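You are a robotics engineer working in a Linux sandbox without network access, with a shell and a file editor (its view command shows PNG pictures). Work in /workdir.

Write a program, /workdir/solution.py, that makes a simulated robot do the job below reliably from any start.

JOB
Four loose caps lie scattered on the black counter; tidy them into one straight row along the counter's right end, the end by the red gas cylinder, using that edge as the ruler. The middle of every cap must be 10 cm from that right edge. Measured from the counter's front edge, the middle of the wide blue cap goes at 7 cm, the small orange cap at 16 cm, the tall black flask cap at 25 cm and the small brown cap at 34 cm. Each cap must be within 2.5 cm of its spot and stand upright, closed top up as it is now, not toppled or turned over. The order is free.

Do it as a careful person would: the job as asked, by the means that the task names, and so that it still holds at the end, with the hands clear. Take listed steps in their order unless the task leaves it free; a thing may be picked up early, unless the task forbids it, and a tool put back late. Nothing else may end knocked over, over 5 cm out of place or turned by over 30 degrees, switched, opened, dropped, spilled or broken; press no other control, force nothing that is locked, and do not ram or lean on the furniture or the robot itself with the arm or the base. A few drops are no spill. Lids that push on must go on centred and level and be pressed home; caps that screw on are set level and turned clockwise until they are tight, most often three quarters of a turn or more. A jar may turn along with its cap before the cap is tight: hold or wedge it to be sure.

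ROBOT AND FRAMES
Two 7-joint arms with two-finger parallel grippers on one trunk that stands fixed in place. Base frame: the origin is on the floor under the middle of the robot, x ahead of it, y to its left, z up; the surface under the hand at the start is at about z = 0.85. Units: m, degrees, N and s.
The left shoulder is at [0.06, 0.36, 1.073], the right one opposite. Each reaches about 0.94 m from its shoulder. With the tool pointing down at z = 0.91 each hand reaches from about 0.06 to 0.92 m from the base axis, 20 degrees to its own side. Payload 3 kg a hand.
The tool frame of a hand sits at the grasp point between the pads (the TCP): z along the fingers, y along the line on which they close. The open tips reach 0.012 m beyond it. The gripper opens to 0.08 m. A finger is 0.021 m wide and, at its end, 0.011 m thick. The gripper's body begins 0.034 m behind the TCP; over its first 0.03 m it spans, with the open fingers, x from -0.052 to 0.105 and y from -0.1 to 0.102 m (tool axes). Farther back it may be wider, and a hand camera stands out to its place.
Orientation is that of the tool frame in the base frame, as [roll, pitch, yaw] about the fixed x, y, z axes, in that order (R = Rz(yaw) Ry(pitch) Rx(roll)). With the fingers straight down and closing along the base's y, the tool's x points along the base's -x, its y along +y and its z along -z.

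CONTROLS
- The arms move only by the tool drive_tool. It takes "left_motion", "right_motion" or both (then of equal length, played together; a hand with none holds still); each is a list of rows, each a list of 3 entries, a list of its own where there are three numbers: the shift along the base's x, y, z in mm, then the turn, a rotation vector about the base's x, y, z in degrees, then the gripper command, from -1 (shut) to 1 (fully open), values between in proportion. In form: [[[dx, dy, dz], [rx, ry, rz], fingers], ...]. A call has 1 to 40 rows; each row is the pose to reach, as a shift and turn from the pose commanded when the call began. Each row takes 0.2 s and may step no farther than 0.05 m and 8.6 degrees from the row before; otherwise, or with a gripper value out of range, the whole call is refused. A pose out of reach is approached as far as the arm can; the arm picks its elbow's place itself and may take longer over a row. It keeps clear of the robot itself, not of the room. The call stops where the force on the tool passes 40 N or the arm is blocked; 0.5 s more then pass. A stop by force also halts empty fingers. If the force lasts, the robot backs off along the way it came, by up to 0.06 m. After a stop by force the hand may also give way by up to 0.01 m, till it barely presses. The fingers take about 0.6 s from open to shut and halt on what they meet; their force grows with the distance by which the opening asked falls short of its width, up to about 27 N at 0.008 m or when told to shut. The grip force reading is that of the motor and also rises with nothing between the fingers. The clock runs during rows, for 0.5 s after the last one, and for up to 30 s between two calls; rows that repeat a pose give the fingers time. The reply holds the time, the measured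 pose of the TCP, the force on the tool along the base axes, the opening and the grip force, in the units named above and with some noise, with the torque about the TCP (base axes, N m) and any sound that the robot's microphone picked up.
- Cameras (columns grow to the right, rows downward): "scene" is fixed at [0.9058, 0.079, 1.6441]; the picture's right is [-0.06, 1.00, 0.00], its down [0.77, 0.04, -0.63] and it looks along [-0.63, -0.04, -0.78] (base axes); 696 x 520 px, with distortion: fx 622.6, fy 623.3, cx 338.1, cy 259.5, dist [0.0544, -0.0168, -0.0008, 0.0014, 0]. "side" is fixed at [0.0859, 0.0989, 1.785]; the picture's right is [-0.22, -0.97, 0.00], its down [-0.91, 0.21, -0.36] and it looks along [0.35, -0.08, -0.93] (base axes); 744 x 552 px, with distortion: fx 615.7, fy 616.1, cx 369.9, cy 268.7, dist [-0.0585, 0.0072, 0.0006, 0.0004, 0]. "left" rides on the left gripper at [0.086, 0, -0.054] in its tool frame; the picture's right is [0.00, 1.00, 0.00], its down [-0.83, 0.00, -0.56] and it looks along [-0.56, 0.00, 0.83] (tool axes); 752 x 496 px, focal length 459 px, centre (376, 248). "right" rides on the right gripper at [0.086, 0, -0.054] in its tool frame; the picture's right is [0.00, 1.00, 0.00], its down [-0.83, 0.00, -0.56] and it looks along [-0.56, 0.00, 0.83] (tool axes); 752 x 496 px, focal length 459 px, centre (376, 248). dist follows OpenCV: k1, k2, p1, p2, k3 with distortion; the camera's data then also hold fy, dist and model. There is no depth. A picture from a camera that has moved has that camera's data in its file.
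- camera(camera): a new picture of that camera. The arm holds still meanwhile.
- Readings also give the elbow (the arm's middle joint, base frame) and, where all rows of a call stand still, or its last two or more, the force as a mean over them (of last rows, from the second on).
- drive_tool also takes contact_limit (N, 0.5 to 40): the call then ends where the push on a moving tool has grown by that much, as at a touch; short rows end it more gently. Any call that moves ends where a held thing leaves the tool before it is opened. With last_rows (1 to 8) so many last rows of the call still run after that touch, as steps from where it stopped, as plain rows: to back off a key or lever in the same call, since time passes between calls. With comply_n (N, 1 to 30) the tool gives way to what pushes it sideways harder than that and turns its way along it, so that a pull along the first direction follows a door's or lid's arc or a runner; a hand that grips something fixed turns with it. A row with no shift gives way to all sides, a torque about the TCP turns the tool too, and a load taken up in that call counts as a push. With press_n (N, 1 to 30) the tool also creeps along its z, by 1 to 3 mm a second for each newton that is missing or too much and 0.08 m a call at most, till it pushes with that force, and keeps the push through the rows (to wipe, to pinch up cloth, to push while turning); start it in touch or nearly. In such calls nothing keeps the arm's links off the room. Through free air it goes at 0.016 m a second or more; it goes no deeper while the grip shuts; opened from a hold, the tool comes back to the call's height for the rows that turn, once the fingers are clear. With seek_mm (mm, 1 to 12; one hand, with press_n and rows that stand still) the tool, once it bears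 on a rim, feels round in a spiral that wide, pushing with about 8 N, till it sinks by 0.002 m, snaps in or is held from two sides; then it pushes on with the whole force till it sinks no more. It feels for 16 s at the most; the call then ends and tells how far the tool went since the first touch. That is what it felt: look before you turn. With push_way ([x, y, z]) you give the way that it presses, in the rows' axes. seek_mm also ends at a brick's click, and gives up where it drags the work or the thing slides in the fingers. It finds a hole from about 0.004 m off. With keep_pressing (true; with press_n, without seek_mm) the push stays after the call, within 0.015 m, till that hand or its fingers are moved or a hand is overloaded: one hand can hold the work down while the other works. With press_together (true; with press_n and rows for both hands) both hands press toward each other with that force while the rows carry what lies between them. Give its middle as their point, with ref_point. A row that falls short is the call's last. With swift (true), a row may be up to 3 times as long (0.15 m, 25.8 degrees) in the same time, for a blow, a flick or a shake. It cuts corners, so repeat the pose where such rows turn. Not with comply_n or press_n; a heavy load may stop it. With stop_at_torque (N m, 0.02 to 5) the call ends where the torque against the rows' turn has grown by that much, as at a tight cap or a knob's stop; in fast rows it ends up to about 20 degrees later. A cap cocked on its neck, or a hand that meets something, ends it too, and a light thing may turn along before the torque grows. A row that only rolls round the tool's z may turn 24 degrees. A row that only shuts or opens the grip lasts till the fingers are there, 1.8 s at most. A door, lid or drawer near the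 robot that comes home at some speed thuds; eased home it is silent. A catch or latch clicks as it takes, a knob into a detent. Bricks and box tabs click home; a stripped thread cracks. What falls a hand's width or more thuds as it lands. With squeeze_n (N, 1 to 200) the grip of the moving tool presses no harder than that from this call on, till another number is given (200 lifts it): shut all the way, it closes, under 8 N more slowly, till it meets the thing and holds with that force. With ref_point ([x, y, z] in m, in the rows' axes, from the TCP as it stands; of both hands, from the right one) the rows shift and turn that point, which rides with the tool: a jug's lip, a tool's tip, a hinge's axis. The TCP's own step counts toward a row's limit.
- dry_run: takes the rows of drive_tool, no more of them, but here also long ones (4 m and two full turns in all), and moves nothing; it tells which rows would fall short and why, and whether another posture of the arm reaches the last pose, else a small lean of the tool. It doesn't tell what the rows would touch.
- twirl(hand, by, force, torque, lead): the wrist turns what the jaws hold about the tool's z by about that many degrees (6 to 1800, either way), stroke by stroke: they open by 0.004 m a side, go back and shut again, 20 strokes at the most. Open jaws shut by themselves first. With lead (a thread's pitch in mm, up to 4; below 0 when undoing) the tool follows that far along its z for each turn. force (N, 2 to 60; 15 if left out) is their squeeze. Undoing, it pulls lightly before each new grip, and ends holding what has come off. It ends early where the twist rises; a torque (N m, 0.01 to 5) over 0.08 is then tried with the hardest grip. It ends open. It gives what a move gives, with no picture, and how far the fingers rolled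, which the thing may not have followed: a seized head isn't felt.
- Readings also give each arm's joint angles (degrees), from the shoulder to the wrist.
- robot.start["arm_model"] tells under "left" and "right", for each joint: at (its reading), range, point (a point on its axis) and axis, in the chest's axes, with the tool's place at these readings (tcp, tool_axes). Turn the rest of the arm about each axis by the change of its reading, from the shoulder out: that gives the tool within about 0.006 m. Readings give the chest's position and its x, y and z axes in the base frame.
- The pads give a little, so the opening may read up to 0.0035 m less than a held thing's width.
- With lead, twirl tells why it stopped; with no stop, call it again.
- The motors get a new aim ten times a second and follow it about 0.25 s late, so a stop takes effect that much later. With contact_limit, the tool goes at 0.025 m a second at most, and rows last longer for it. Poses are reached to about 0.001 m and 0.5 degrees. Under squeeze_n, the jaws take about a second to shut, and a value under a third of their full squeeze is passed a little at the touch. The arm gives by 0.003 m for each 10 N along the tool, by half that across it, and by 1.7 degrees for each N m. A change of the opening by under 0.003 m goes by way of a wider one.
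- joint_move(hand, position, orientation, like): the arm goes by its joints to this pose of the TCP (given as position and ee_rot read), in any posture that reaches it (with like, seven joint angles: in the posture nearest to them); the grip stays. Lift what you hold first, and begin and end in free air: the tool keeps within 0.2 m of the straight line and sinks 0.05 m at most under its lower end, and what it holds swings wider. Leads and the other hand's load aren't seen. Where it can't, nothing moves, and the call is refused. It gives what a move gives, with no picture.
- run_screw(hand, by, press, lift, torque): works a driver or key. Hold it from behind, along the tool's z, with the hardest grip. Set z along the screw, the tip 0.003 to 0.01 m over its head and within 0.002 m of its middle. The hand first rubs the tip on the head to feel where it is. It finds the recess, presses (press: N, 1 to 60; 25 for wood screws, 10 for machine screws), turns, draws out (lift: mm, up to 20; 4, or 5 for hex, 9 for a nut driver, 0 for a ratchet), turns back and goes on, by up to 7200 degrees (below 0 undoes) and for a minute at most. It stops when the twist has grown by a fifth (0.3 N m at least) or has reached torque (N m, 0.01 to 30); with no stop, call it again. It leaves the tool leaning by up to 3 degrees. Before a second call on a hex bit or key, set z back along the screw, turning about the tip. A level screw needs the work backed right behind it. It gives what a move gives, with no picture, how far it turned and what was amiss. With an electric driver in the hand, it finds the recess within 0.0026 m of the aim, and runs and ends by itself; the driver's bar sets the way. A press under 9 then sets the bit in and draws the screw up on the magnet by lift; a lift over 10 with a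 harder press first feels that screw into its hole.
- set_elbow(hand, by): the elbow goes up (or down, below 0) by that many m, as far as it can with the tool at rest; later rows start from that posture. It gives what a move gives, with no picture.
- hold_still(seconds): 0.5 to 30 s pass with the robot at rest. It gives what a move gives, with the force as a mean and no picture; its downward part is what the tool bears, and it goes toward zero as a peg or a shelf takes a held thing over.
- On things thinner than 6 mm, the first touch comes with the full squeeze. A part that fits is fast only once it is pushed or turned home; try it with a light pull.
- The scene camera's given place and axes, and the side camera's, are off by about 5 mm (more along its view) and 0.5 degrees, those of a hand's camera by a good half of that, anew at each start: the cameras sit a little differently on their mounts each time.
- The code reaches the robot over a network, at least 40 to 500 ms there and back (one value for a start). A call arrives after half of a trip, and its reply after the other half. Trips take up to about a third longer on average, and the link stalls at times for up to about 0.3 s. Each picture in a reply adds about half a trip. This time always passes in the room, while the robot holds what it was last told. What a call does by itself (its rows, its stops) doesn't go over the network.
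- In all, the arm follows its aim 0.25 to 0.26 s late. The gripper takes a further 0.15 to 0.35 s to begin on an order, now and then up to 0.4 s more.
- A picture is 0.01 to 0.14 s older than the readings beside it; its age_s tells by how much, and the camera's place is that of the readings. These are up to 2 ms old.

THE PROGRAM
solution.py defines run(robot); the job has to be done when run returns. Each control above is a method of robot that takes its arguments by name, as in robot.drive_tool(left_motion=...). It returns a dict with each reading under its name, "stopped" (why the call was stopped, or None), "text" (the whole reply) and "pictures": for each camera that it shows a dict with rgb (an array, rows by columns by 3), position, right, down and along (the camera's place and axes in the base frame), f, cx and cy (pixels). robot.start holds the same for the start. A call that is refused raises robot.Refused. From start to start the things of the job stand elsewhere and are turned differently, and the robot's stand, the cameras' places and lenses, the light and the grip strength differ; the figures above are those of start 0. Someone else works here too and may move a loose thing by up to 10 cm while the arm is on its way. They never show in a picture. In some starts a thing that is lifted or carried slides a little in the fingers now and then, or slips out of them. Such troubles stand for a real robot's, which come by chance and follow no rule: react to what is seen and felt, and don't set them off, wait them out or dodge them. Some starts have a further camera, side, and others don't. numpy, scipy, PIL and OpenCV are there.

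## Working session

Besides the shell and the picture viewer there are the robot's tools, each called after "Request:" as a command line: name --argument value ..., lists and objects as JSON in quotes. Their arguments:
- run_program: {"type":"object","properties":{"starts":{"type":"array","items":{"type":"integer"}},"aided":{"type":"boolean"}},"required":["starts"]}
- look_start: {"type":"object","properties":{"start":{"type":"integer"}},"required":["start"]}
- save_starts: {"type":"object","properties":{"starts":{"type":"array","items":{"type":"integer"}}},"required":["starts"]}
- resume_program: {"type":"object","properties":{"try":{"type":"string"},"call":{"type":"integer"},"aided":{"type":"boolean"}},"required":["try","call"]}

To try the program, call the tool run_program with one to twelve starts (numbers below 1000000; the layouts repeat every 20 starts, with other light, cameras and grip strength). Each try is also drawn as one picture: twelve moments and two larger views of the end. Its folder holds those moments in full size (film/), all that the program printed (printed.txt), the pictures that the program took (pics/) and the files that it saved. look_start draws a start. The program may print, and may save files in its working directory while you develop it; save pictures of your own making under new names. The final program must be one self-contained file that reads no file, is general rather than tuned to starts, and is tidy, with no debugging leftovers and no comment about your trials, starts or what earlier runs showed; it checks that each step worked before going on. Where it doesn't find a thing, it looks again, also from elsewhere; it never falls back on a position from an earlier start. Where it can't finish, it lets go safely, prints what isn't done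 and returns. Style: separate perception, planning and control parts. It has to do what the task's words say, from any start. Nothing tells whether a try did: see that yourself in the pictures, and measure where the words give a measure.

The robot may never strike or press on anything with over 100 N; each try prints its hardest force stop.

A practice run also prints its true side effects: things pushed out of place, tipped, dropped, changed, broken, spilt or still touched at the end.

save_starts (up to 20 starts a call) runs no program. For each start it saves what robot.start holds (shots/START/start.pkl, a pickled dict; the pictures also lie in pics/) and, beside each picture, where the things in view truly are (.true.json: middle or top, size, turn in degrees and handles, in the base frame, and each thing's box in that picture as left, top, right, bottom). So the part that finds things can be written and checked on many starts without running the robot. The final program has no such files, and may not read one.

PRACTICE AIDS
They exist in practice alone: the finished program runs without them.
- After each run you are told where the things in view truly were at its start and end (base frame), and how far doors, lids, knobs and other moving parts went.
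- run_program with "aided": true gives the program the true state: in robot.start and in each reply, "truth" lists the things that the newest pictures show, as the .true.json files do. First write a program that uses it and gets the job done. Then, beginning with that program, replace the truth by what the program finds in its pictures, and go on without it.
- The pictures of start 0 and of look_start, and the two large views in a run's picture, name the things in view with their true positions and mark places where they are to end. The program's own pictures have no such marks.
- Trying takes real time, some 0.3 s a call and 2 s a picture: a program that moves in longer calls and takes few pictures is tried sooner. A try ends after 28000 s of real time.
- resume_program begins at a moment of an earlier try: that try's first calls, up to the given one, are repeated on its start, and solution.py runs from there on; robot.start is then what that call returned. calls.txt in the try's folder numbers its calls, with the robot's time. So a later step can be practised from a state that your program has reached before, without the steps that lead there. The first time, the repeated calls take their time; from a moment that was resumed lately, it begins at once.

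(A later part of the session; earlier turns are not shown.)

View /tmp/sc0.png

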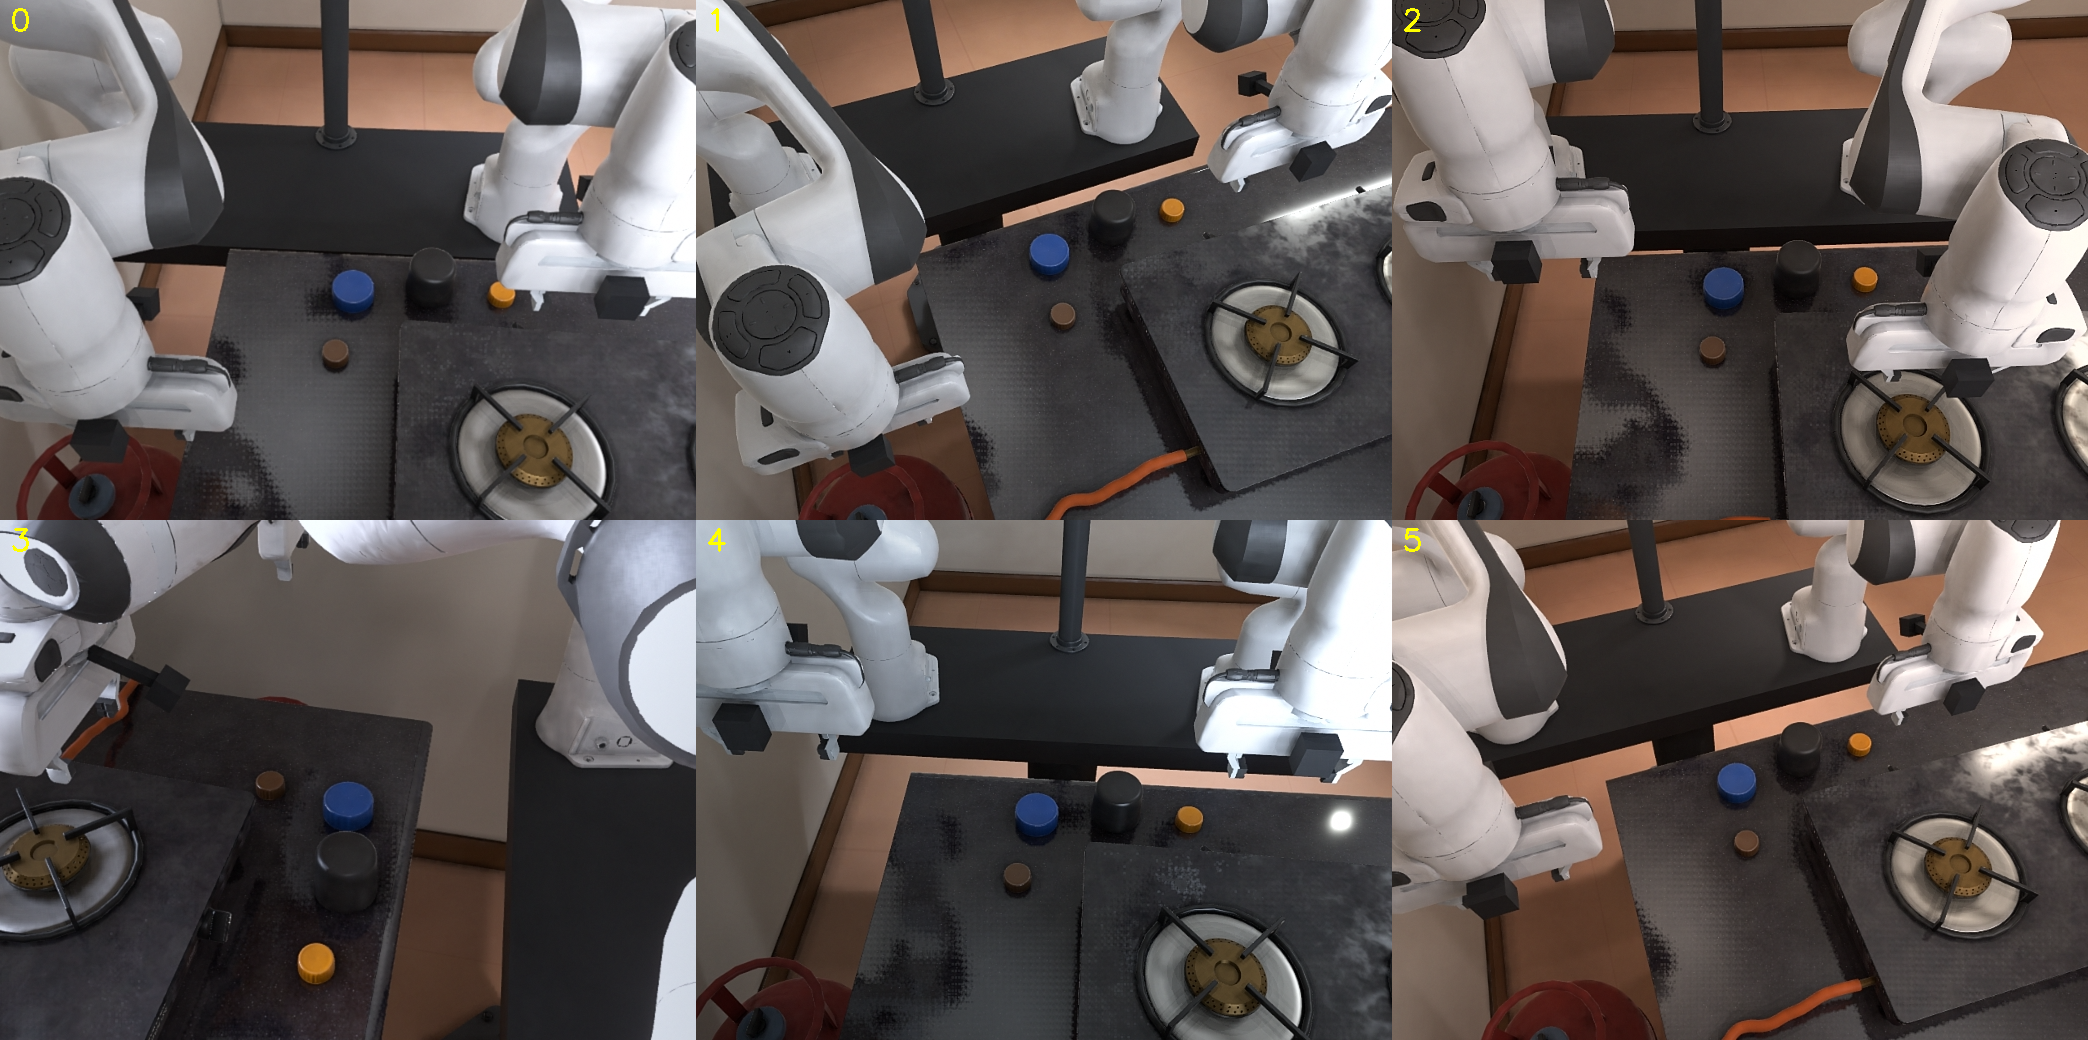

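View /tmp/sc6.png

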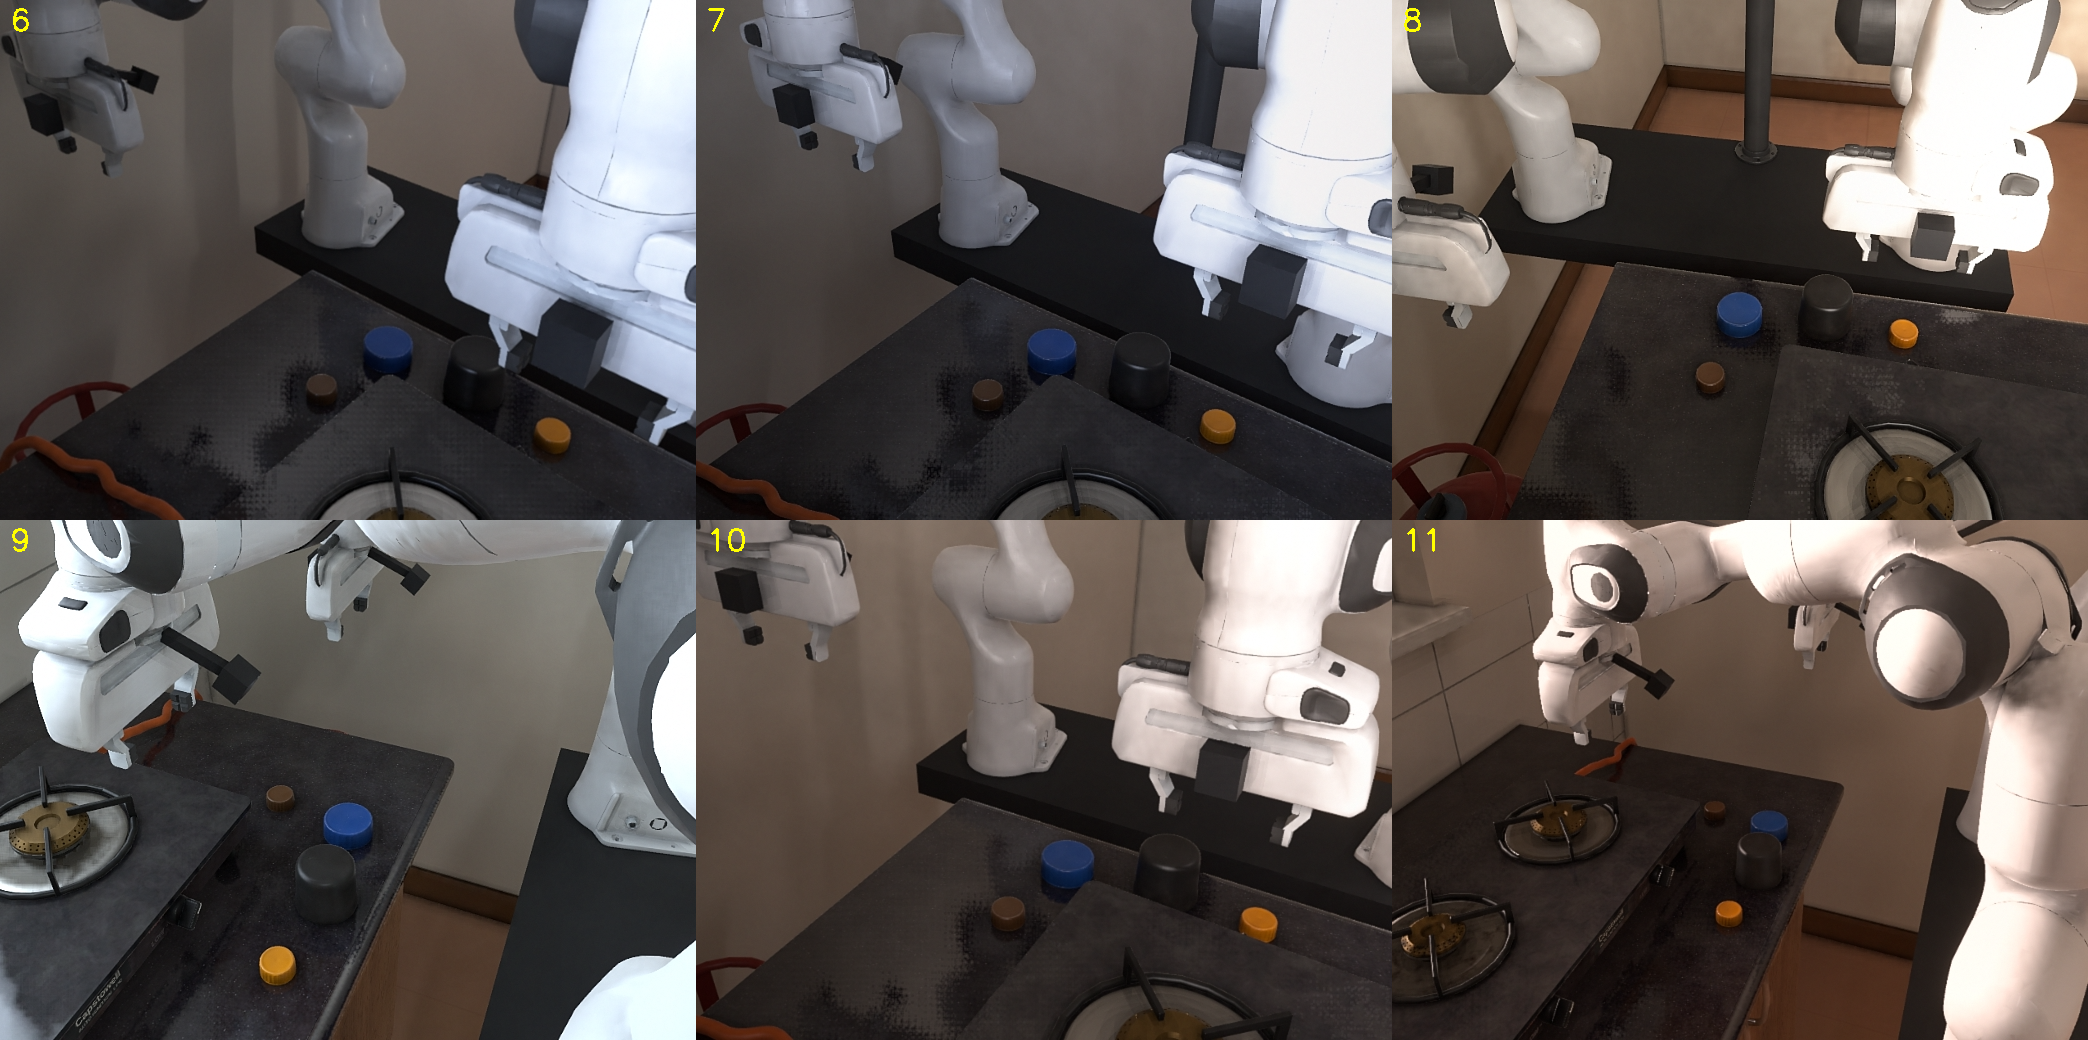

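```bash
mkdir -p /workdir/dev; cd /workdir; cat > solution.py <<'EOF'
import numpy as np, pickle, time
from scipy.spatial.transform import Rotation as Rot
DOWN=np.diag([-1.,1,-1])
def ori(yaw,pitch=0): return Rot.from_euler('z',yaw,degrees=True).as_matrix()@Rot.from_euler('y',pitch,degrees=True).as_matrix()@DOWN
def run(robot):
    st=dict(robot.start); log=[]
    def pose(h): return np.array(st[h+'_position']),Rot.from_euler('xyz',st[h+'_ee_rot'],degrees=True).as_matrix()
    def rows(h,p,R,n=None):
        p0,R0=pose(h); d=(np.array(p)-p0)*1000; rv=Rot.from_matrix(R@R0.T).as_rotvec(degrees=True)
        n=n or int(max(np.linalg.norm(d)/35,np.linalg.norm(rv)/7.5))+1
        return [[list(d*(i+1)/n),list(rv*(i+1)/n),1] for i in range(n)]
    def go(h,p,R):
        r=robot.drive_tool(**{h+'_motion':rows(h,p,R)}); st.update(r)
        print(h,p,'->',r[h+'_position'],r[h+'_ee_rot'],r['stopped'],r['time_s'],list(r['pictures']),r[h+'_joint angles'],r[h+'_elbow'])
        return r
    r=go('left',[0.35,0.55,1.2],ori(0)); print(r['text']); print(list(r))
    r=robot.dry_run(right_motion=rows('right',[0.5,0.5,0.86],ori(0),3)); print(r)
    r=robot.dry_run(right_motion=rows('right',[0.4,0.2,0.9],ori(0),1)); print(r)
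    for p,yaw,pitch in [([0.42,-0.12,1.18],0,25),([0.38,0.10,1.18],0,25),([0.28,0.05,1.15],0,0),([0.40,-0.08,1.15],60,10),([0.45,0.0,1.12],120,10),([0.48,0.05,1.12],180,10),([0.40,0.10,1.05],90,0),([0.32,0.18,1.0],0,0),([0.32,0.18,0.95],0,0)]:
        r=go('right',p,ori(yaw,pitch))
        c=robot.camera(camera='right'); print(c['text'][:300],list(c))
        log.append((dict(r),dict(c)))
    pickle.dump(log,open('log.pkl','wb'))
EOF
```

```text
(no output)
```

Request:
run_program --starts '[0]' --aided true

```text
start 0: the program ran to its end; ended at 31 s after 21 calls; force stops 0; side effects: none; picture: runs/002_start0/film.png
truly, at the start (base frame, m): lid middle [0.45, 0.04, 0.859], turned -90.0 degrees; right counter end top [0.45, -0.02, 0.85], turned -90.0 degrees; flask cup middle [0.32, 0.18, 0.883], turned -90.0 degrees; lid middle [0.33, 0.29, 0.859], turned -90.0 degrees; lid middle [0.34, 0.06, 0.863], turned -90.0 degrees; right pan support middle [0.615, 0.279, 0.953], turned -92.0 degrees; right burner knob middle [0.437, 0.297, 0.906], turned to 0.0 degrees (shut 0.0, open 165.0); gas stove middle [0.609, 0.406, 0.906], turned -92.0 degrees; left pan support middle [0.623, 0.549, 0.953], turned -92.0 degrees; gas hose middle [0.729, -0.189, 0.743]
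truly, at the end (base frame, m): lid middle [0.45, 0.04, 0.859], turned -90.0 degrees; right counter end top [0.45, -0.02, 0.85], turned -90.0 degrees; flask cup middle [0.32, 0.18, 0.883], turned -90.0 degrees; lid middle [0.33, 0.29, 0.859], turned -90.0 degrees; lid middle [0.34, 0.06, 0.863], turned -90.0 degrees; right burner knob middle [0.437, 0.297, 0.906], turned to 0.0 degrees (shut 0.0, open 165.0); right pan support middle [0.615, 0.279, 0.953], turned -92.0 degrees; left pan support middle [0.623, 0.549, 0.953], turned -92.0 degrees; gas stove middle [0.609, 0.406, 0.906], turned -92.0 degrees
truly, parts that move: right burner knob turns from 0 (shut) to 165 (open) degrees: 0 at the start, 0 to 0 on the way, 0 at the end
.19, 0.04], 'yaw': -92.0, 'tilt': 0, 'foot_top_z': [0.933, 0.973]}, {'name': 'right burner knob', 'centre': [0.437, 0.297, 0.906], 'handles': [[0.427, 0.297, 0.906]], 'moves': 'turns', 'axis': [-1.0, 0.03, 0.0], 'pivot': [0.447, 0.296, 0.906], 'now': 0.0, 'shut_open': [0.0, 165.0]}, {'name': 'gas stove', 'centre': [0.609, 0.406, 0.906], 'size': [0.598, 0.33, 0.112], 'yaw': -92.0, 'tilt': 0, 'foot_top_z': [0.85, 0.962]}, {'name': 'right pan support', 'centre': [0.615, 0.279, 0.953], 'size': [0.19, 0.19, 0.04], 'yaw': -92.0, 'tilt': 0, 'foot_top_z': [0.933, 0.973]}], 'pictures': {}}
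right [0.42, -0.12, 1.18] -> [0.4224, -0.1207, 1.179] [-180.0, -24.6, 180.0] None 5.8 [] [18.9, -8.8, 8.2, 110.5, 12.2, 100.2, 26.6] [0.0898, -0.3351, 1.396]
taken ['stopped', 'text', 'taken', 'truth', 'pictures']
right [0.38, 0.1, 1.18] -> [0.3773, 0.1026, 1.1808] [-180.0, -25.4, -180.0] None 8.7 [] [30.4, 11.1, 20.2, 88.2, 15.7, 97.6, 50.6] [0.1648, -0.2672, 1.3666]
taken ['stopped', 'text', 'taken', 'truth', 'pictures']
right [0.28, 0.05, 1.15] -> [0.2799, 0.0476, 1.1492] [-180.0, 0.1, 179.8] None 11.0 [] [33.7, -19.2, 24.8, 125.5, 8.2, 72.2, 54.9] [0.0146, -0.3493, 1.3954]
taken ['stopped', 'text', 'taken', 'truth', 'pictures']
right [0.4, -0.08, 1.15] -> [0.3998, -0.0784, 1.1515] [179.9, -10.3, -119.7] None 14.3 [] [33.1, -15.2, 7.1, 121.5, -1.7, 83.3, -20.1] [0.0504, -0.3552, 1.3972]
taken ['stopped', 'text', 'taken', 'truth', 'pictures']
right [0.45, 0.0, 1.12] -> [0.451, -0.001, 1.1198] [179.8, -9.9, -59.9] None 17.4 [] [37.7, -3.2, 7.9, 114.7, -9.6, 71.5, -71.3] [0.1044, -0.3125, 1.3927]
taken ['stopped', 'text', 'taken', 'truth', 'pictures']
right [0.48, 0.05, 1.12] -> [0.4795, 0.0515, 1.1203] [180.0, -9.7, -0.2] None 20.4 [] [37.9, 1.4, 8.5, 111.3, -8.3, 60.9, -129.8] [0.1265, -0.2942, 1.3866]
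taken ['stopped', 'text', 'taken', 'truth', 'pictures']
right [0.4, 0.1, 1.05] -> [0.3994, 0.0996, 1.0502] [-179.7, 0.0, -90.3] None 24.4 [] [42.5, 5.2, 11.4, 115.4, -1.4, 59.4, -35.1] [0.1305, -0.2728, 1.3798]
taken ['stopped', 'text', 'taken', 'truth', 'pictures']
right [0.32, 0.18, 1.0] -> [0.32, 0.1787, 0.9996] [-179.8, -0.3, 180.0] None 28.3 [] [58.1, 12.9, 6.4, 112.6, -1.6, 54.9, 65.3] [0.1301, -0.229, 1.3636]
taken ['stopped', 'text', 'taken', 'truth', 'pictures']
right [0.32, 0.18, 0.95] -> [0.3202, 0.1793, 0.9499] [179.6, 0.2, -179.7] None 30.1 [] [58.0, 16.7, 6.5, 115.5, -2.5, 47.5, 65.7] [0.1398, -0.2091, 1.3537]
taken ['stopped', 'text', 'taken', 'truth', 'pictures']
```

```bash
cd /workdir; ls runs/002_start0 runs/002_start0/pics; cut -c1-700 runs/002_start0/printed.txt | head -50; cat runs/002_start0/calls.txt | cut -c1-200 | head -8; python3 -c "
import pickle
l=pickle.load(open('runs/002_start0/log.pkl','rb'))
print({k:v for k,v in l[0][1].items() if k!='truth'})
"
```

```text
runs/002_start0:
calls.txt
film
film.png
log.pkl
pics
printed.txt
solution.py

runs/002_start0/pics:
000_left.json
000_left.png
000_right.json
000_right.png
000_scene.json
000_scene.png
000_side.json
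000_side.png
006_right.json
006_right.png
008_right.json
008_right.png
011_right.json
011_right.png
013_right.json
013_right.png
016_right.json
016_right.png
018_right.json
018_right.png
021_right.json
021_right.png
023_right.json
023_right.png
026_right.json
026_right.png
left [0.35, 0.55, 1.2] -> [0.3487, 0.5499, 1.2013] [-179.9, 0.1, 179.9] None 2.6 [] [-10.7, -40.9, -16.4, 135.2, -10.5, 84.5, -22.3] [-0.0884, 0.3557, 1.3648]
time_s: 2.6
left_position: [0.3487, 0.5499, 1.2013]
left_ee_rot: [-179.9, 0.1, 179.9]
left_force: [0.3, 0.4, 0.1]
left_torque: [-0.01, 0.03, -0.04]
left_grip_width: 0.0799
left_gripper_force: 0.1
left_joint angles: [-10.7, -40.9, -16.4, 135.2, -10.5, 84.5, -22.3]
left_elbow: [-0.0884, 0.3557, 1.3648]
right_position: [0.6745, -0.1315, 1.0972]
right_ee_rot: [-180.0, 0.0, -180.0]
right_force: [-0.2, 0.1, -0.6]
right_torque: [0.01, -0.01, 0.02]
right_grip_width: 0.0802
right_gripper_force: 0.0
right_joint angles: [16.7, 18.3, 4.3, 90.1, -1.4, 71.6, 21.3]
right_elbow: [0.2285, -0.2993, 1.3474]
left joints allow a turn about the tool's z of: [240.0, -220.0]
chest position: [0.0, -0.0, 1.0728]
chest axes: [[1.0, 0.0, -0.0001], [0.0, 1.0, 0.0001], [0.0001, -0.0001, 1.0]]
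['stopped', 'text', 'time_s', 'left_position', 'left_ee_rot', 'left_force', 'left_torque', 'left_grip_width', 'left_gripper_force', 'left_joint angles', 'left_elbow', 'right_position', 'right_ee_rot', 'right_force', 'right_torque', 'right_grip_width', 'right_gripper_force', 'right_joint angles', 'right_elbow', "left joints allow a turn about the tool's z of", 'chest position', 'chest axes', 'truth', 'pictures']
{'stopped': None, 'text': 'right hand would fall short: row 2, 3 (row 2: the arm is stretched; short by 0.027 m and 0.0 degrees; no clear posture reaches the last pose from here)', 'right hand would fall short': 'row 2, 3 (row 2: the arm is stretched; short by 0.027 m and 0.0 degrees; no clear posture reaches the last pose from here)', 'truth': [{'name': 'lid', 'centre': [0.45, 0.04, 0.859], 'size': [0.039, 0.039, 0.018], 'yaw': -90.0, 'tilt': 0, 'foot_top_z': [0.85, 0.868]}, {'name': 'right counter end', 'top': [0.45, -0.02, 0.85], 'size': [0.22, 0.32], 'yaw': -90.0}, {'name': 'flask cup', 'centre': [0.32, 0.18, 0.883], 'size': [0.074, 0.072, 0.066], 'yaw': -90.0, 'tilt': 0, 'foot_top_z': [
{'stopped': None, 'text': 'every row is in reach', 'every row is in reach': '', 'truth': [{'name': 'lid', 'centre': [0.45, 0.04, 0.859], 'size': [0.039, 0.039, 0.018], 'yaw': -90.0, 'tilt': 0, 'foot_top_z': [0.85, 0.868]}, {'name': 'right counter end', 'top': [0.45, -0.02, 0.85], 'size': [0.22, 0.32], 'yaw': -90.0}, {'name': 'flask cup', 'centre': [0.32, 0.18, 0.883], 'size': [0.074, 0.072, 0.066], 'yaw': -90.0, 'tilt': 0, 'foot_top_z': [0.85, 0.916]}, {'name': 'lid', 'centre': [0.33, 0.29, 0.859], 'size': [0.039, 0.039, 0.018], 'yaw': -90.0, 'tilt': 0, 'foot_top_z': [0.85, 0.868]}, {'name': 'lid', 'centre': [0.34, 0.06, 0.863], 'size': [0.066, 0.065, 0.026], 'yaw': -90.0, 'tilt':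 0, 'foot_t
right [0.42, -0.12, 1.18] -> [0.4224, -0.1207, 1.179] [-180.0, -24.6, 180.0] None 5.8 [] [18.9, -8.8, 8.2, 110.5, 12.2, 100.2, 26.6] [0.0898, -0.3351, 1.396]
taken ['stopped', 'text', 'taken', 'truth', 'pictures']
right [0.38, 0.1, 1.18] -> [0.3773, 0.1026, 1.1808] [-180.0, -25.4, -180.0] None 8.7 [] [30.4, 11.1, 20.2, 88.2, 15.7, 97.6, 50.6] [0.1648, -0.2672, 1.3666]
taken ['stopped', 'text', 'taken', 'truth', 'pictures']
right [0.28, 0.05, 1.15] -> [0.2799, 0.0476, 1.1492] [-180.0, 0.1, 179.8] None 11.0 [] [33.7, -19.2, 24.8, 125.5, 8.2, 72.2, 54.9] [0.0146, -0.3493, 1.3954]
taken ['stopped', 'text', 'taken', 'truth', 'pictures']
right [0.4, -0.08, 1.15] -> [0.3998, -0.0784, 1.1515] [179.9, -10.3, -119.7] None 14.3 [] [33.1, -15.2, 7.1, 121.5, -1.7, 83.3, -20.1] [0.0504, -0.3552, 1.3972]
taken ['stopped', 'text', 'taken', 'truth', 'pictures']
right [0.45, 0.0, 1.12] -> [0.451, -0.001, 1.1198] [179.8, -9.9, -59.9] None 17.4 [] [37.7, -3.2, 7.9, 114.7, -9.6, 71.5, -71.3] [0.1044, -0.3125, 1.3927]
taken ['stopped', 'text', 'taken', 'truth', 'pictures']
right [0.48, 0.05, 1.12] -> [0.4795, 0.0515, 1.1203] [180.0, -9.7, -0.2] None 20.4 [] [37.9, 1.4, 8.5, 111.3, -8.3, 60.9, -129.8] [0.1265, -0.2942, 1.3866]
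taken ['stopped', 'text', 'taken', 'truth', 'pictures']
right [0.4, 0.1, 1.05] -> [0.3994, 0.0996, 1.0502] [-179.7, 0.0, -90.3] None 24.4 [] [42.5, 5.2, 11.4, 115.4, -1.4, 59.4, -35.1] [0.1305, -0.2728, 1.3798]
taken ['stopped', 'text', 'taken', 'truth', 'pictures']
right [0.32, 0.18, 1.0] -> [0.32, 0.1787, 0.9996] [-179.8, -0.3, 180.0] None 28.3 [] [58.1, 12.9, 6.4, 112.6, -1.6, 54.9, 65.3] [0.1301, -0.229, 1.3636]
taken ['stopped', 'text', 'taken', 'truth', 'pictures']
right [0.32, 0.18, 0.95] -> [0.3202, 0.1793, 0.9499] [179.6, 0.2, -179.7] None 30.1 [] [58.0, 16.7, 6.5, 115.5, -2.5, 47.5, 65.7] [0.1398, -0.2091, 1.3537]
taken ['stopped', 'text', 'taken', 'truth', 'pictures']
1 2.6 s drive_tool
2 2.9 s dry_run
3 3.3 s dry_run
4 5.8 s drive_tool
5 6.1 s camera
6 8.7 s drive_tool
7 9.0 s camera
8 11.0 s drive_tool
{'stopped': None, 'text': 'taken', 'taken': '', 'pictures': {'right': {'position': array([ 0.367 , -0.1209,  1.2643]), 'right': array([-2.e-04,  1.e+00,  8.e-04]), 'down': array([0.9868, 0.    , 0.1619]), 'along': array([ 1.619e-01,  8.000e-04, -9.868e-01]), 'f': 459.3, 'cx': 376.0, 'cy': 248.0, 'age_s': 0.024, 'rgb': array([[[107,  98,  88],
        [109,  98,  89],
        [108,  96,  87],
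        ...,
        [ 34,  22,  16],
        [ 34,  23,  16],
        [ 35,  24,  18]],

       [[108,  99,  89],
        [109,  98,  89],
        [108,  97,  89],
        ...,
        [ 31,  17,  10],
        [ 32,  20,  12],
        [ 34,  21,  14]],

       [[109,  99,  88],
        [109,  98,  88],
        [108,  97,  88],
        ...,
        [ 53,  33,  23],
        [ 55,  36,  27],
        [ 28,  11,   2]],

       ...,

       [[101,  93,  86],
        [103,  94,  87],
        [102,  95,  88],
        ...,
        [ 40,  39,  40],
        [ 39,  38,  39],
        [ 36,  35,  36]],

       [[102,  94,  87],
        [101,  93,  86],
        [102,  94,  87],
        ...,
        [ 43,  41,  42],
        [ 41,  40,  41],
        [ 40,  40,  40]],

       [[101,  92,  85],
        [101,  93,  86],
        [101,  93,  86],
        ...,
        [ 43,  41,  43],
        [ 41,  41,  42],
        [ 38,  39,  39]]], shape=(496, 752, 3), dtype=uint8)}}}
```

```bash
cd /workdir; cat > dev/mont.py <<'EOF'
import sys,cv2,numpy as np
def montage(ims,out,cols=3,scale=1.0,gamma=1.0):
    h=max(i.shape[0] for i in ims); w=max(i.shape[1] for i in ims)
    ims=[cv2.copyMakeBorder(i,0,h-i.shape[0],0,w-i.shape[1],0) for i in ims]
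    ims+= [np.zeros_like(ims[0])]*((-len(ims))%cols)
    m=np.vstack([np.hstack(ims[i:i+cols]) for i in range(0,len(ims),cols)])
    if gamma!=1: m=(255*(m/255.)**gamma).astype(np.uint8)
    if scale!=1: m=cv2.resize(m,None,fx=scale,fy=scale,interpolation=cv2.INTER_AREA)
    cv2.imwrite(out,m)
if __name__=='__main__':
    montage([cv2.imread(f) for f in sys.argv[5:]],sys.argv[1],int(sys.argv[2]),float(sys.argv[3]),float(sys.argv[4]))
EOF
python3 dev/mont.py /tmp/m.png 3 0.9 0.8 runs/002_start0/pics/0{06,08,11,13,16,18,21,23,26}_right.png
```

```text
(no output)
```

View /tmp/m.png

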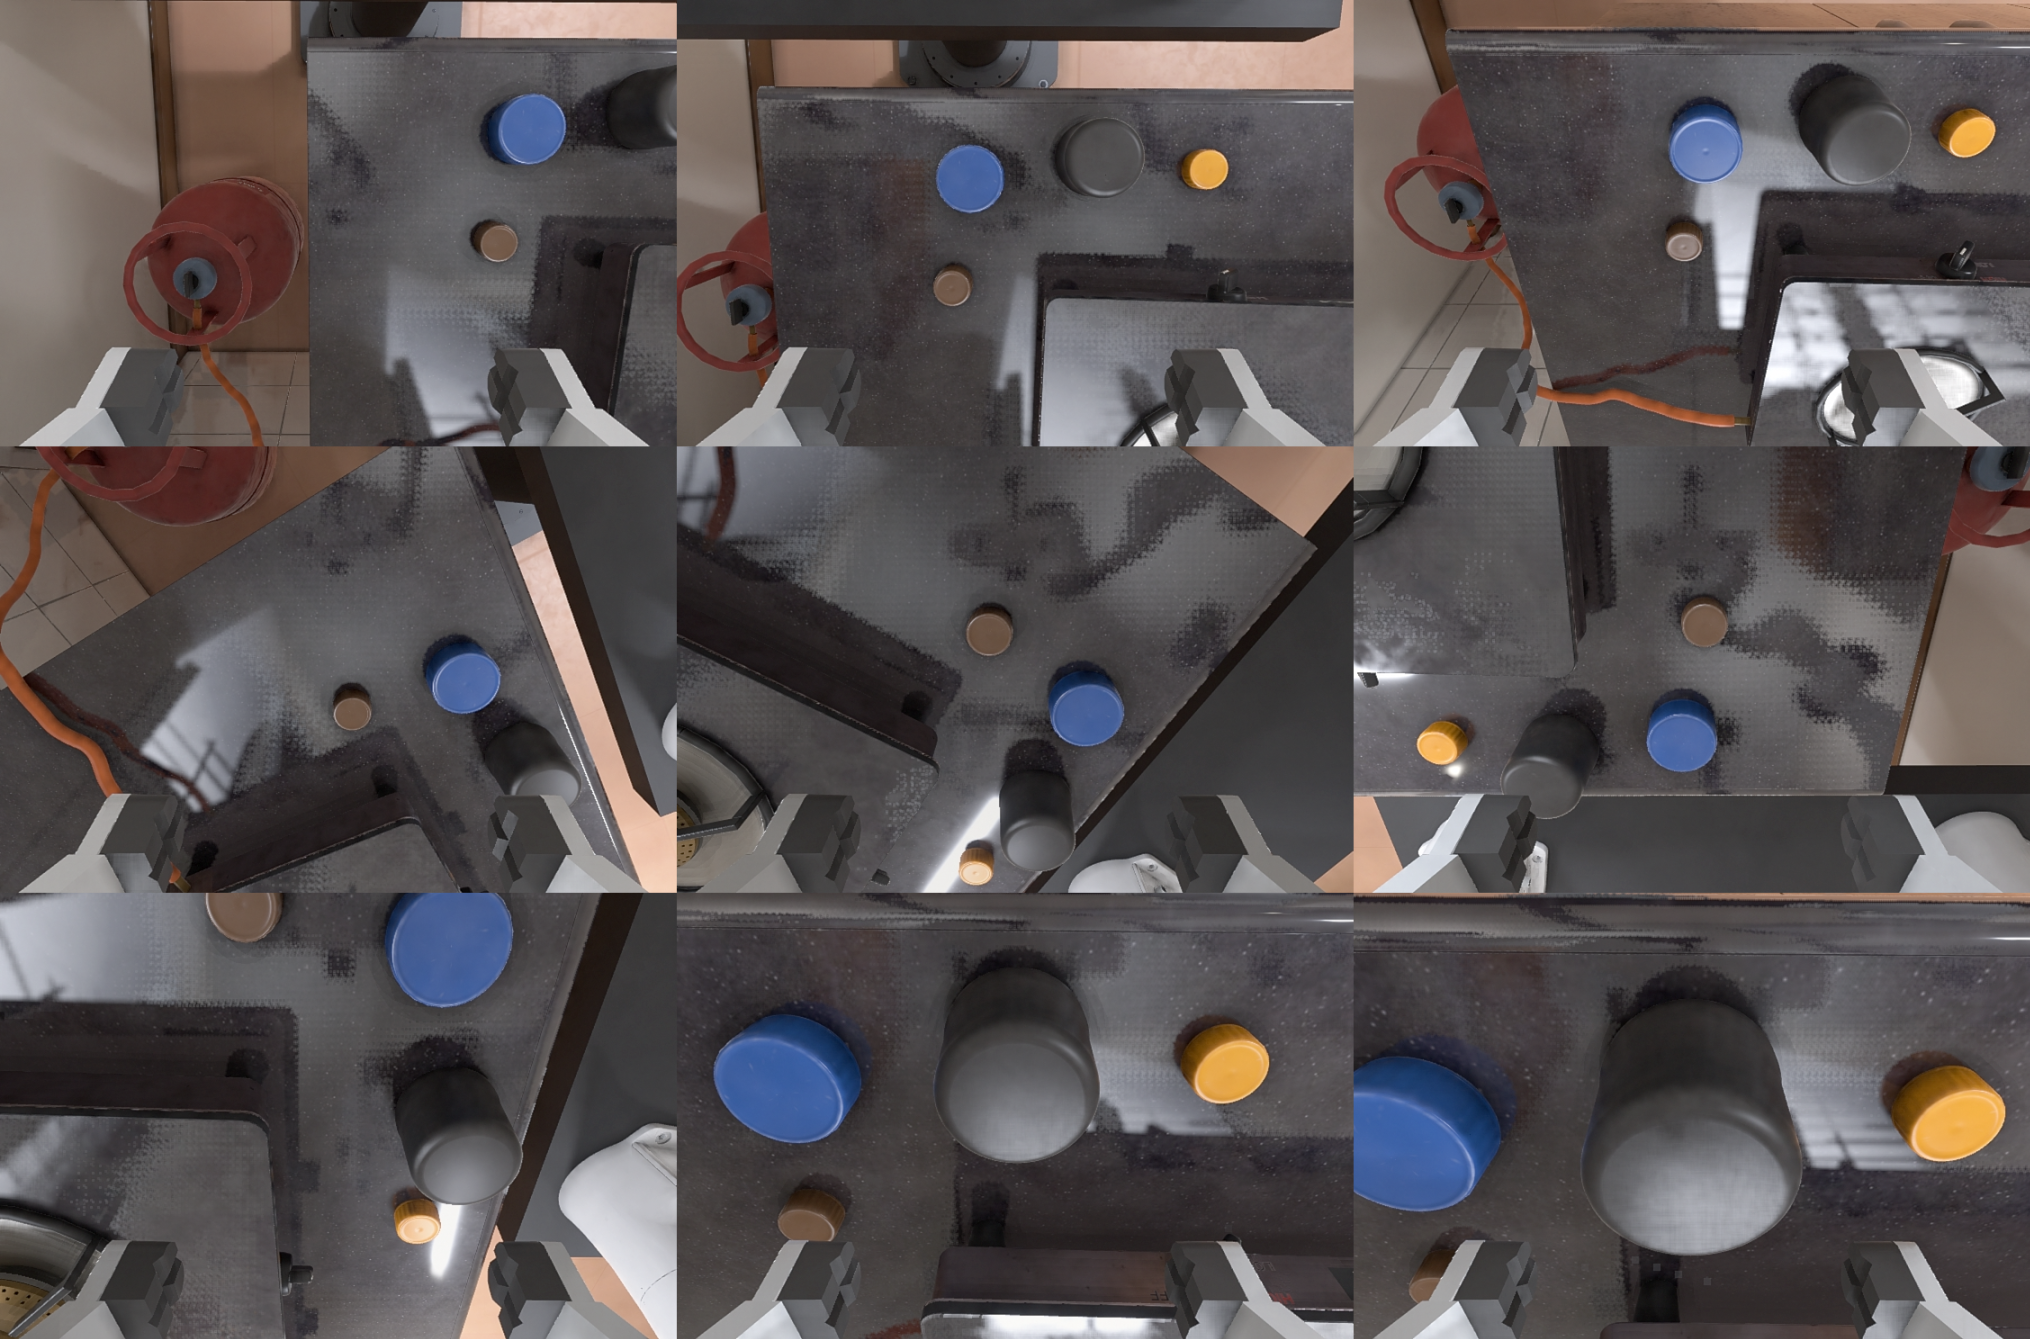

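```bash
cd /workdir; cat > dev/probe_base.py <<'EOF'
import numpy as np, pickle, time
from scipy.spatial.transform import Rotation as Rot
DOWN=np.diag([-1.,1,-1])
def ori(yaw,pitch=0): return Rot.from_euler('z',yaw,degrees=True).as_matrix()@Rot.from_euler('y',pitch,degrees=True).as_matrix()@DOWN
class B:
    def __init__(s,robot): s.robot=robot; s.st=dict(robot.start); s.log=[]; s.g={'left':1,'right':1}
    def pose(s,h): return np.array(s.st[h+'_position']),Rot.from_euler('xyz',s.st[h+'_ee_rot'],degrees=True).as_matrix()
    def rows(s,h,p,R,n=None,step=35):
        p0,R0=s.pose(h); d=(np.array(p)-p0)*1000; rv=Rot.from_matrix(R@R0.T).as_rotvec(degrees=True)
        n=n or int(max(np.linalg.norm(d)/step,np.linalg.norm(rv)/7.5))+1
        r=[[list(d*(i+1)/n),list(rv*(i+1)/n),s.g[h]] for i in range(n)]
        return r+[r[-1]]*2
    def go(s,h,p,R,step=35,**k):
        r=s.robot.drive_tool(**{h+'_motion':s.rows(h,p,R,step=step)},**k); s.st.update(r)
        print(h,np.round(p,4),'->',r[h+'_position'],r[h+'_ee_rot'],r['stopped'],r['time_s'],r[h+'_joint angles'],r[h+'_force'],r[h+'_grip_width'])
        return r
    def grip(s,h,g):
        s.g[h]=g; r=s.robot.drive_tool(**{h+'_motion':[[[0,0,0],[0,0,0],g]]}); s.st.update(r); print('grip',r[h+'_grip_width'],r[h+'_gripper_force'],r['time_s'],r['stopped']); return r
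    def snap(s,cam,tag=''):
        c=s.robot.camera(camera=cam); s.log.append(dict(tag=tag,cam=cam,state={k:v for k,v in s.st.items() if k!='pictures'},pic=c['pictures'][cam],truth=c.get('truth'))); return c
    def save(s): pickle.dump(s.log,open('log.pkl','wb'))
EOF
cat dev/probe_base.py > solution.py; cat >> solution.py <<'EOF'
def run(robot):
    b=B(robot)
    b.go('right',[0.48,-0.12,1.15],ori(0))
    # left camera looks along -y
    b.go('left',[0.48,0.22,1.10],ori(-90,-40))
    b.snap('left')
    b.go('right',[0.48,-0.12,1.15],ori(90)); b.snap('left')
    b.go('right',[0.48,-0.10,1.2],ori(90,-60)); b.snap('left')
    b.go('right',[0.48,-0.12,1.15],ori(90)); b.go('right',[0.48,-0.12,1.15],ori(180)); b.snap('left')
    b.save()
EOF
```

```text
(no output)
```

Request:
run_program --starts '[0]' --aided true

```text
start 0: the program ran to its end; ended at 23 s after 10 calls; force stops 0; side effects: none; picture: runs/003_start0/film.png
truly, at the start (base frame, m): lid middle [0.45, 0.04, 0.859], turned -90.0 degrees; right counter end top [0.45, -0.02, 0.85], turned -90.0 degrees; flask cup middle [0.32, 0.18, 0.883], turned -90.0 degrees; lid middle [0.33, 0.29, 0.859], turned -90.0 degrees; lid middle [0.34, 0.06, 0.863], turned -90.0 degrees; right pan support middle [0.615, 0.279, 0.953], turned -92.0 degrees; right burner knob middle [0.437, 0.297, 0.906], turned to 0.0 degrees (shut 0.0, open 165.0); gas stove middle [0.609, 0.406, 0.906], turned -92.0 degrees; left pan support middle [0.623, 0.549, 0.953], turned -92.0 degrees; gas hose middle [0.729, -0.189, 0.743]
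truly, at the end (base frame, m): lid middle [0.45, 0.04, 0.859], turned -90.0 degrees; right counter end top [0.45, -0.02, 0.85], turned -90.0 degrees; flask cup middle [0.32, 0.18, 0.883], turned -90.0 degrees; lid middle [0.33, 0.29, 0.859], turned -90.0 degrees; lid middle [0.34, 0.06, 0.863], turned -90.0 degrees; right pan support middle [0.615, 0.279, 0.953], turned -92.0 degrees; right burner knob middle [0.437, 0.297, 0.906], turned to 0.0 degrees (shut 0.0, open 165.0); gas stove middle [0.609, 0.406, 0.906], turned -92.0 degrees; left pan support middle [0.623, 0.549, 0.953], turned -92.0 degrees
truly, parts that move: right burner knob turns from 0 (shut) to 165 (open) degrees: 0 at the start, 0 to 0 on the way, 0 at the end
right [ 0.48 -0.12  1.15] -> [0.4789, -0.121, 1.1512] [-180.0, 0.0, -180.0] None 2.4 [20.4, -14.1, 8.5, 122.2, 2.2, 71.8, 28.0] [-0.3, 0.2, -0.3] 0.0802
left [0.48 0.22 1.1 ] -> [0.4801, 0.221, 1.0996] [-179.8, 40.1, 90.1] None 6.3 [28.1, -22.8, -21.5, 142.1, 37.5, 59.4, -101.9] [-0.7, 0.5, -0.2] 0.0799
right [ 0.48 -0.12  1.15] -> [0.4807, -0.1178, 1.1489] [179.9, -0.1, -90.0] None 10.5 [28.6, -13.3, 1.2, 121.7, 0.3, 71.7, -60.3] [-0.6, 0.5, -0.2] 0.0802
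right [ 0.48 -0.1   1.2 ] -> [0.4801, -0.1017, 1.2002] [-179.8, 60.2, -89.7] None 14.1 [37.8, -23.2, -19.3, 135.5, 60.0, 59.3, -101.1] [-0.2, -0.5, 0.0] 0.0802
right [ 0.48 -0.12  1.15] -> [0.4801, -0.1186, 1.1501] [-179.7, 0.0, -90.2] None 17.8 [27.8, -13.7, 1.9, 122.1, 0.3, 71.4, -60.2] [0.4, -0.2, -0.4] 0.0802
right [ 0.48 -0.12  1.15] -> [0.4797, -0.1202, 1.1492] [179.9, -0.2, 0.1] None 21.6 [36.1, -13.9, -5.7, 122.3, -1.6, 71.4, -149.1] [0.0, 0.1, -0.2] 0.0802
```

```bash
cd /workdir; cat > dev/hand.py <<'EOF'
import pickle,cv2,numpy as np,itertools,sys
sys.path.insert(0,'dev')
from mont import montage
from scipy.spatial.transform import Rotation as Rot
L=pickle.load(open('runs/003_start0/log.pkl','rb'))
boxes=[((-.0105,.0105),(.04,.052),(-.01,.012)),((-.0105,.0105),(-.052,-.04),(-.01,.012)),
((-.013,.013),(.04,.068),(-.034,-.01)),((-.013,.013),(-.068,-.04),(-.034,-.01)),
((-.032,.032),(-.102,.102),(-.1,-.034)),((-.052,-.02),(-.022,.022),(-.085,-.034)),((.067,.105),(-.018,.018),(-.075,-.034))]
ims=[]
for e in L:
    p=e['pic'];im=p['rgb'][:,:,::-1].copy();st=e['state']
    im=cv2.resize((255*(im/255.)**.7).astype(np.uint8),None,fx=2,fy=2)
    R=Rot.from_euler('xyz',st['right_ee_rot'],degrees=True).as_matrix();t=np.array(st['right_position'])
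    def pr(X):
        d=R@X+t-p['position'];z=d@p['along'];return (int(2*(p['cx']+p['f']*(d@p['right'])/z)),int(2*(p['cy']+p['f']*(d@p['down'])/z)))
    for b in boxes:
        C=list(itertools.product(*b))
        for a,c in itertools.combinations(C,2):
            if sum(x!=y for x,y in zip(a,c))==1: cv2.line(im,pr(np.array(a)),pr(np.array(c)),(0,200,0),1)
    ims.append(im[250:,300:1200])
montage(ims,'/tmp/m.png',2)
EOF
python3 dev/hand.py
```

```text
(no output)
```

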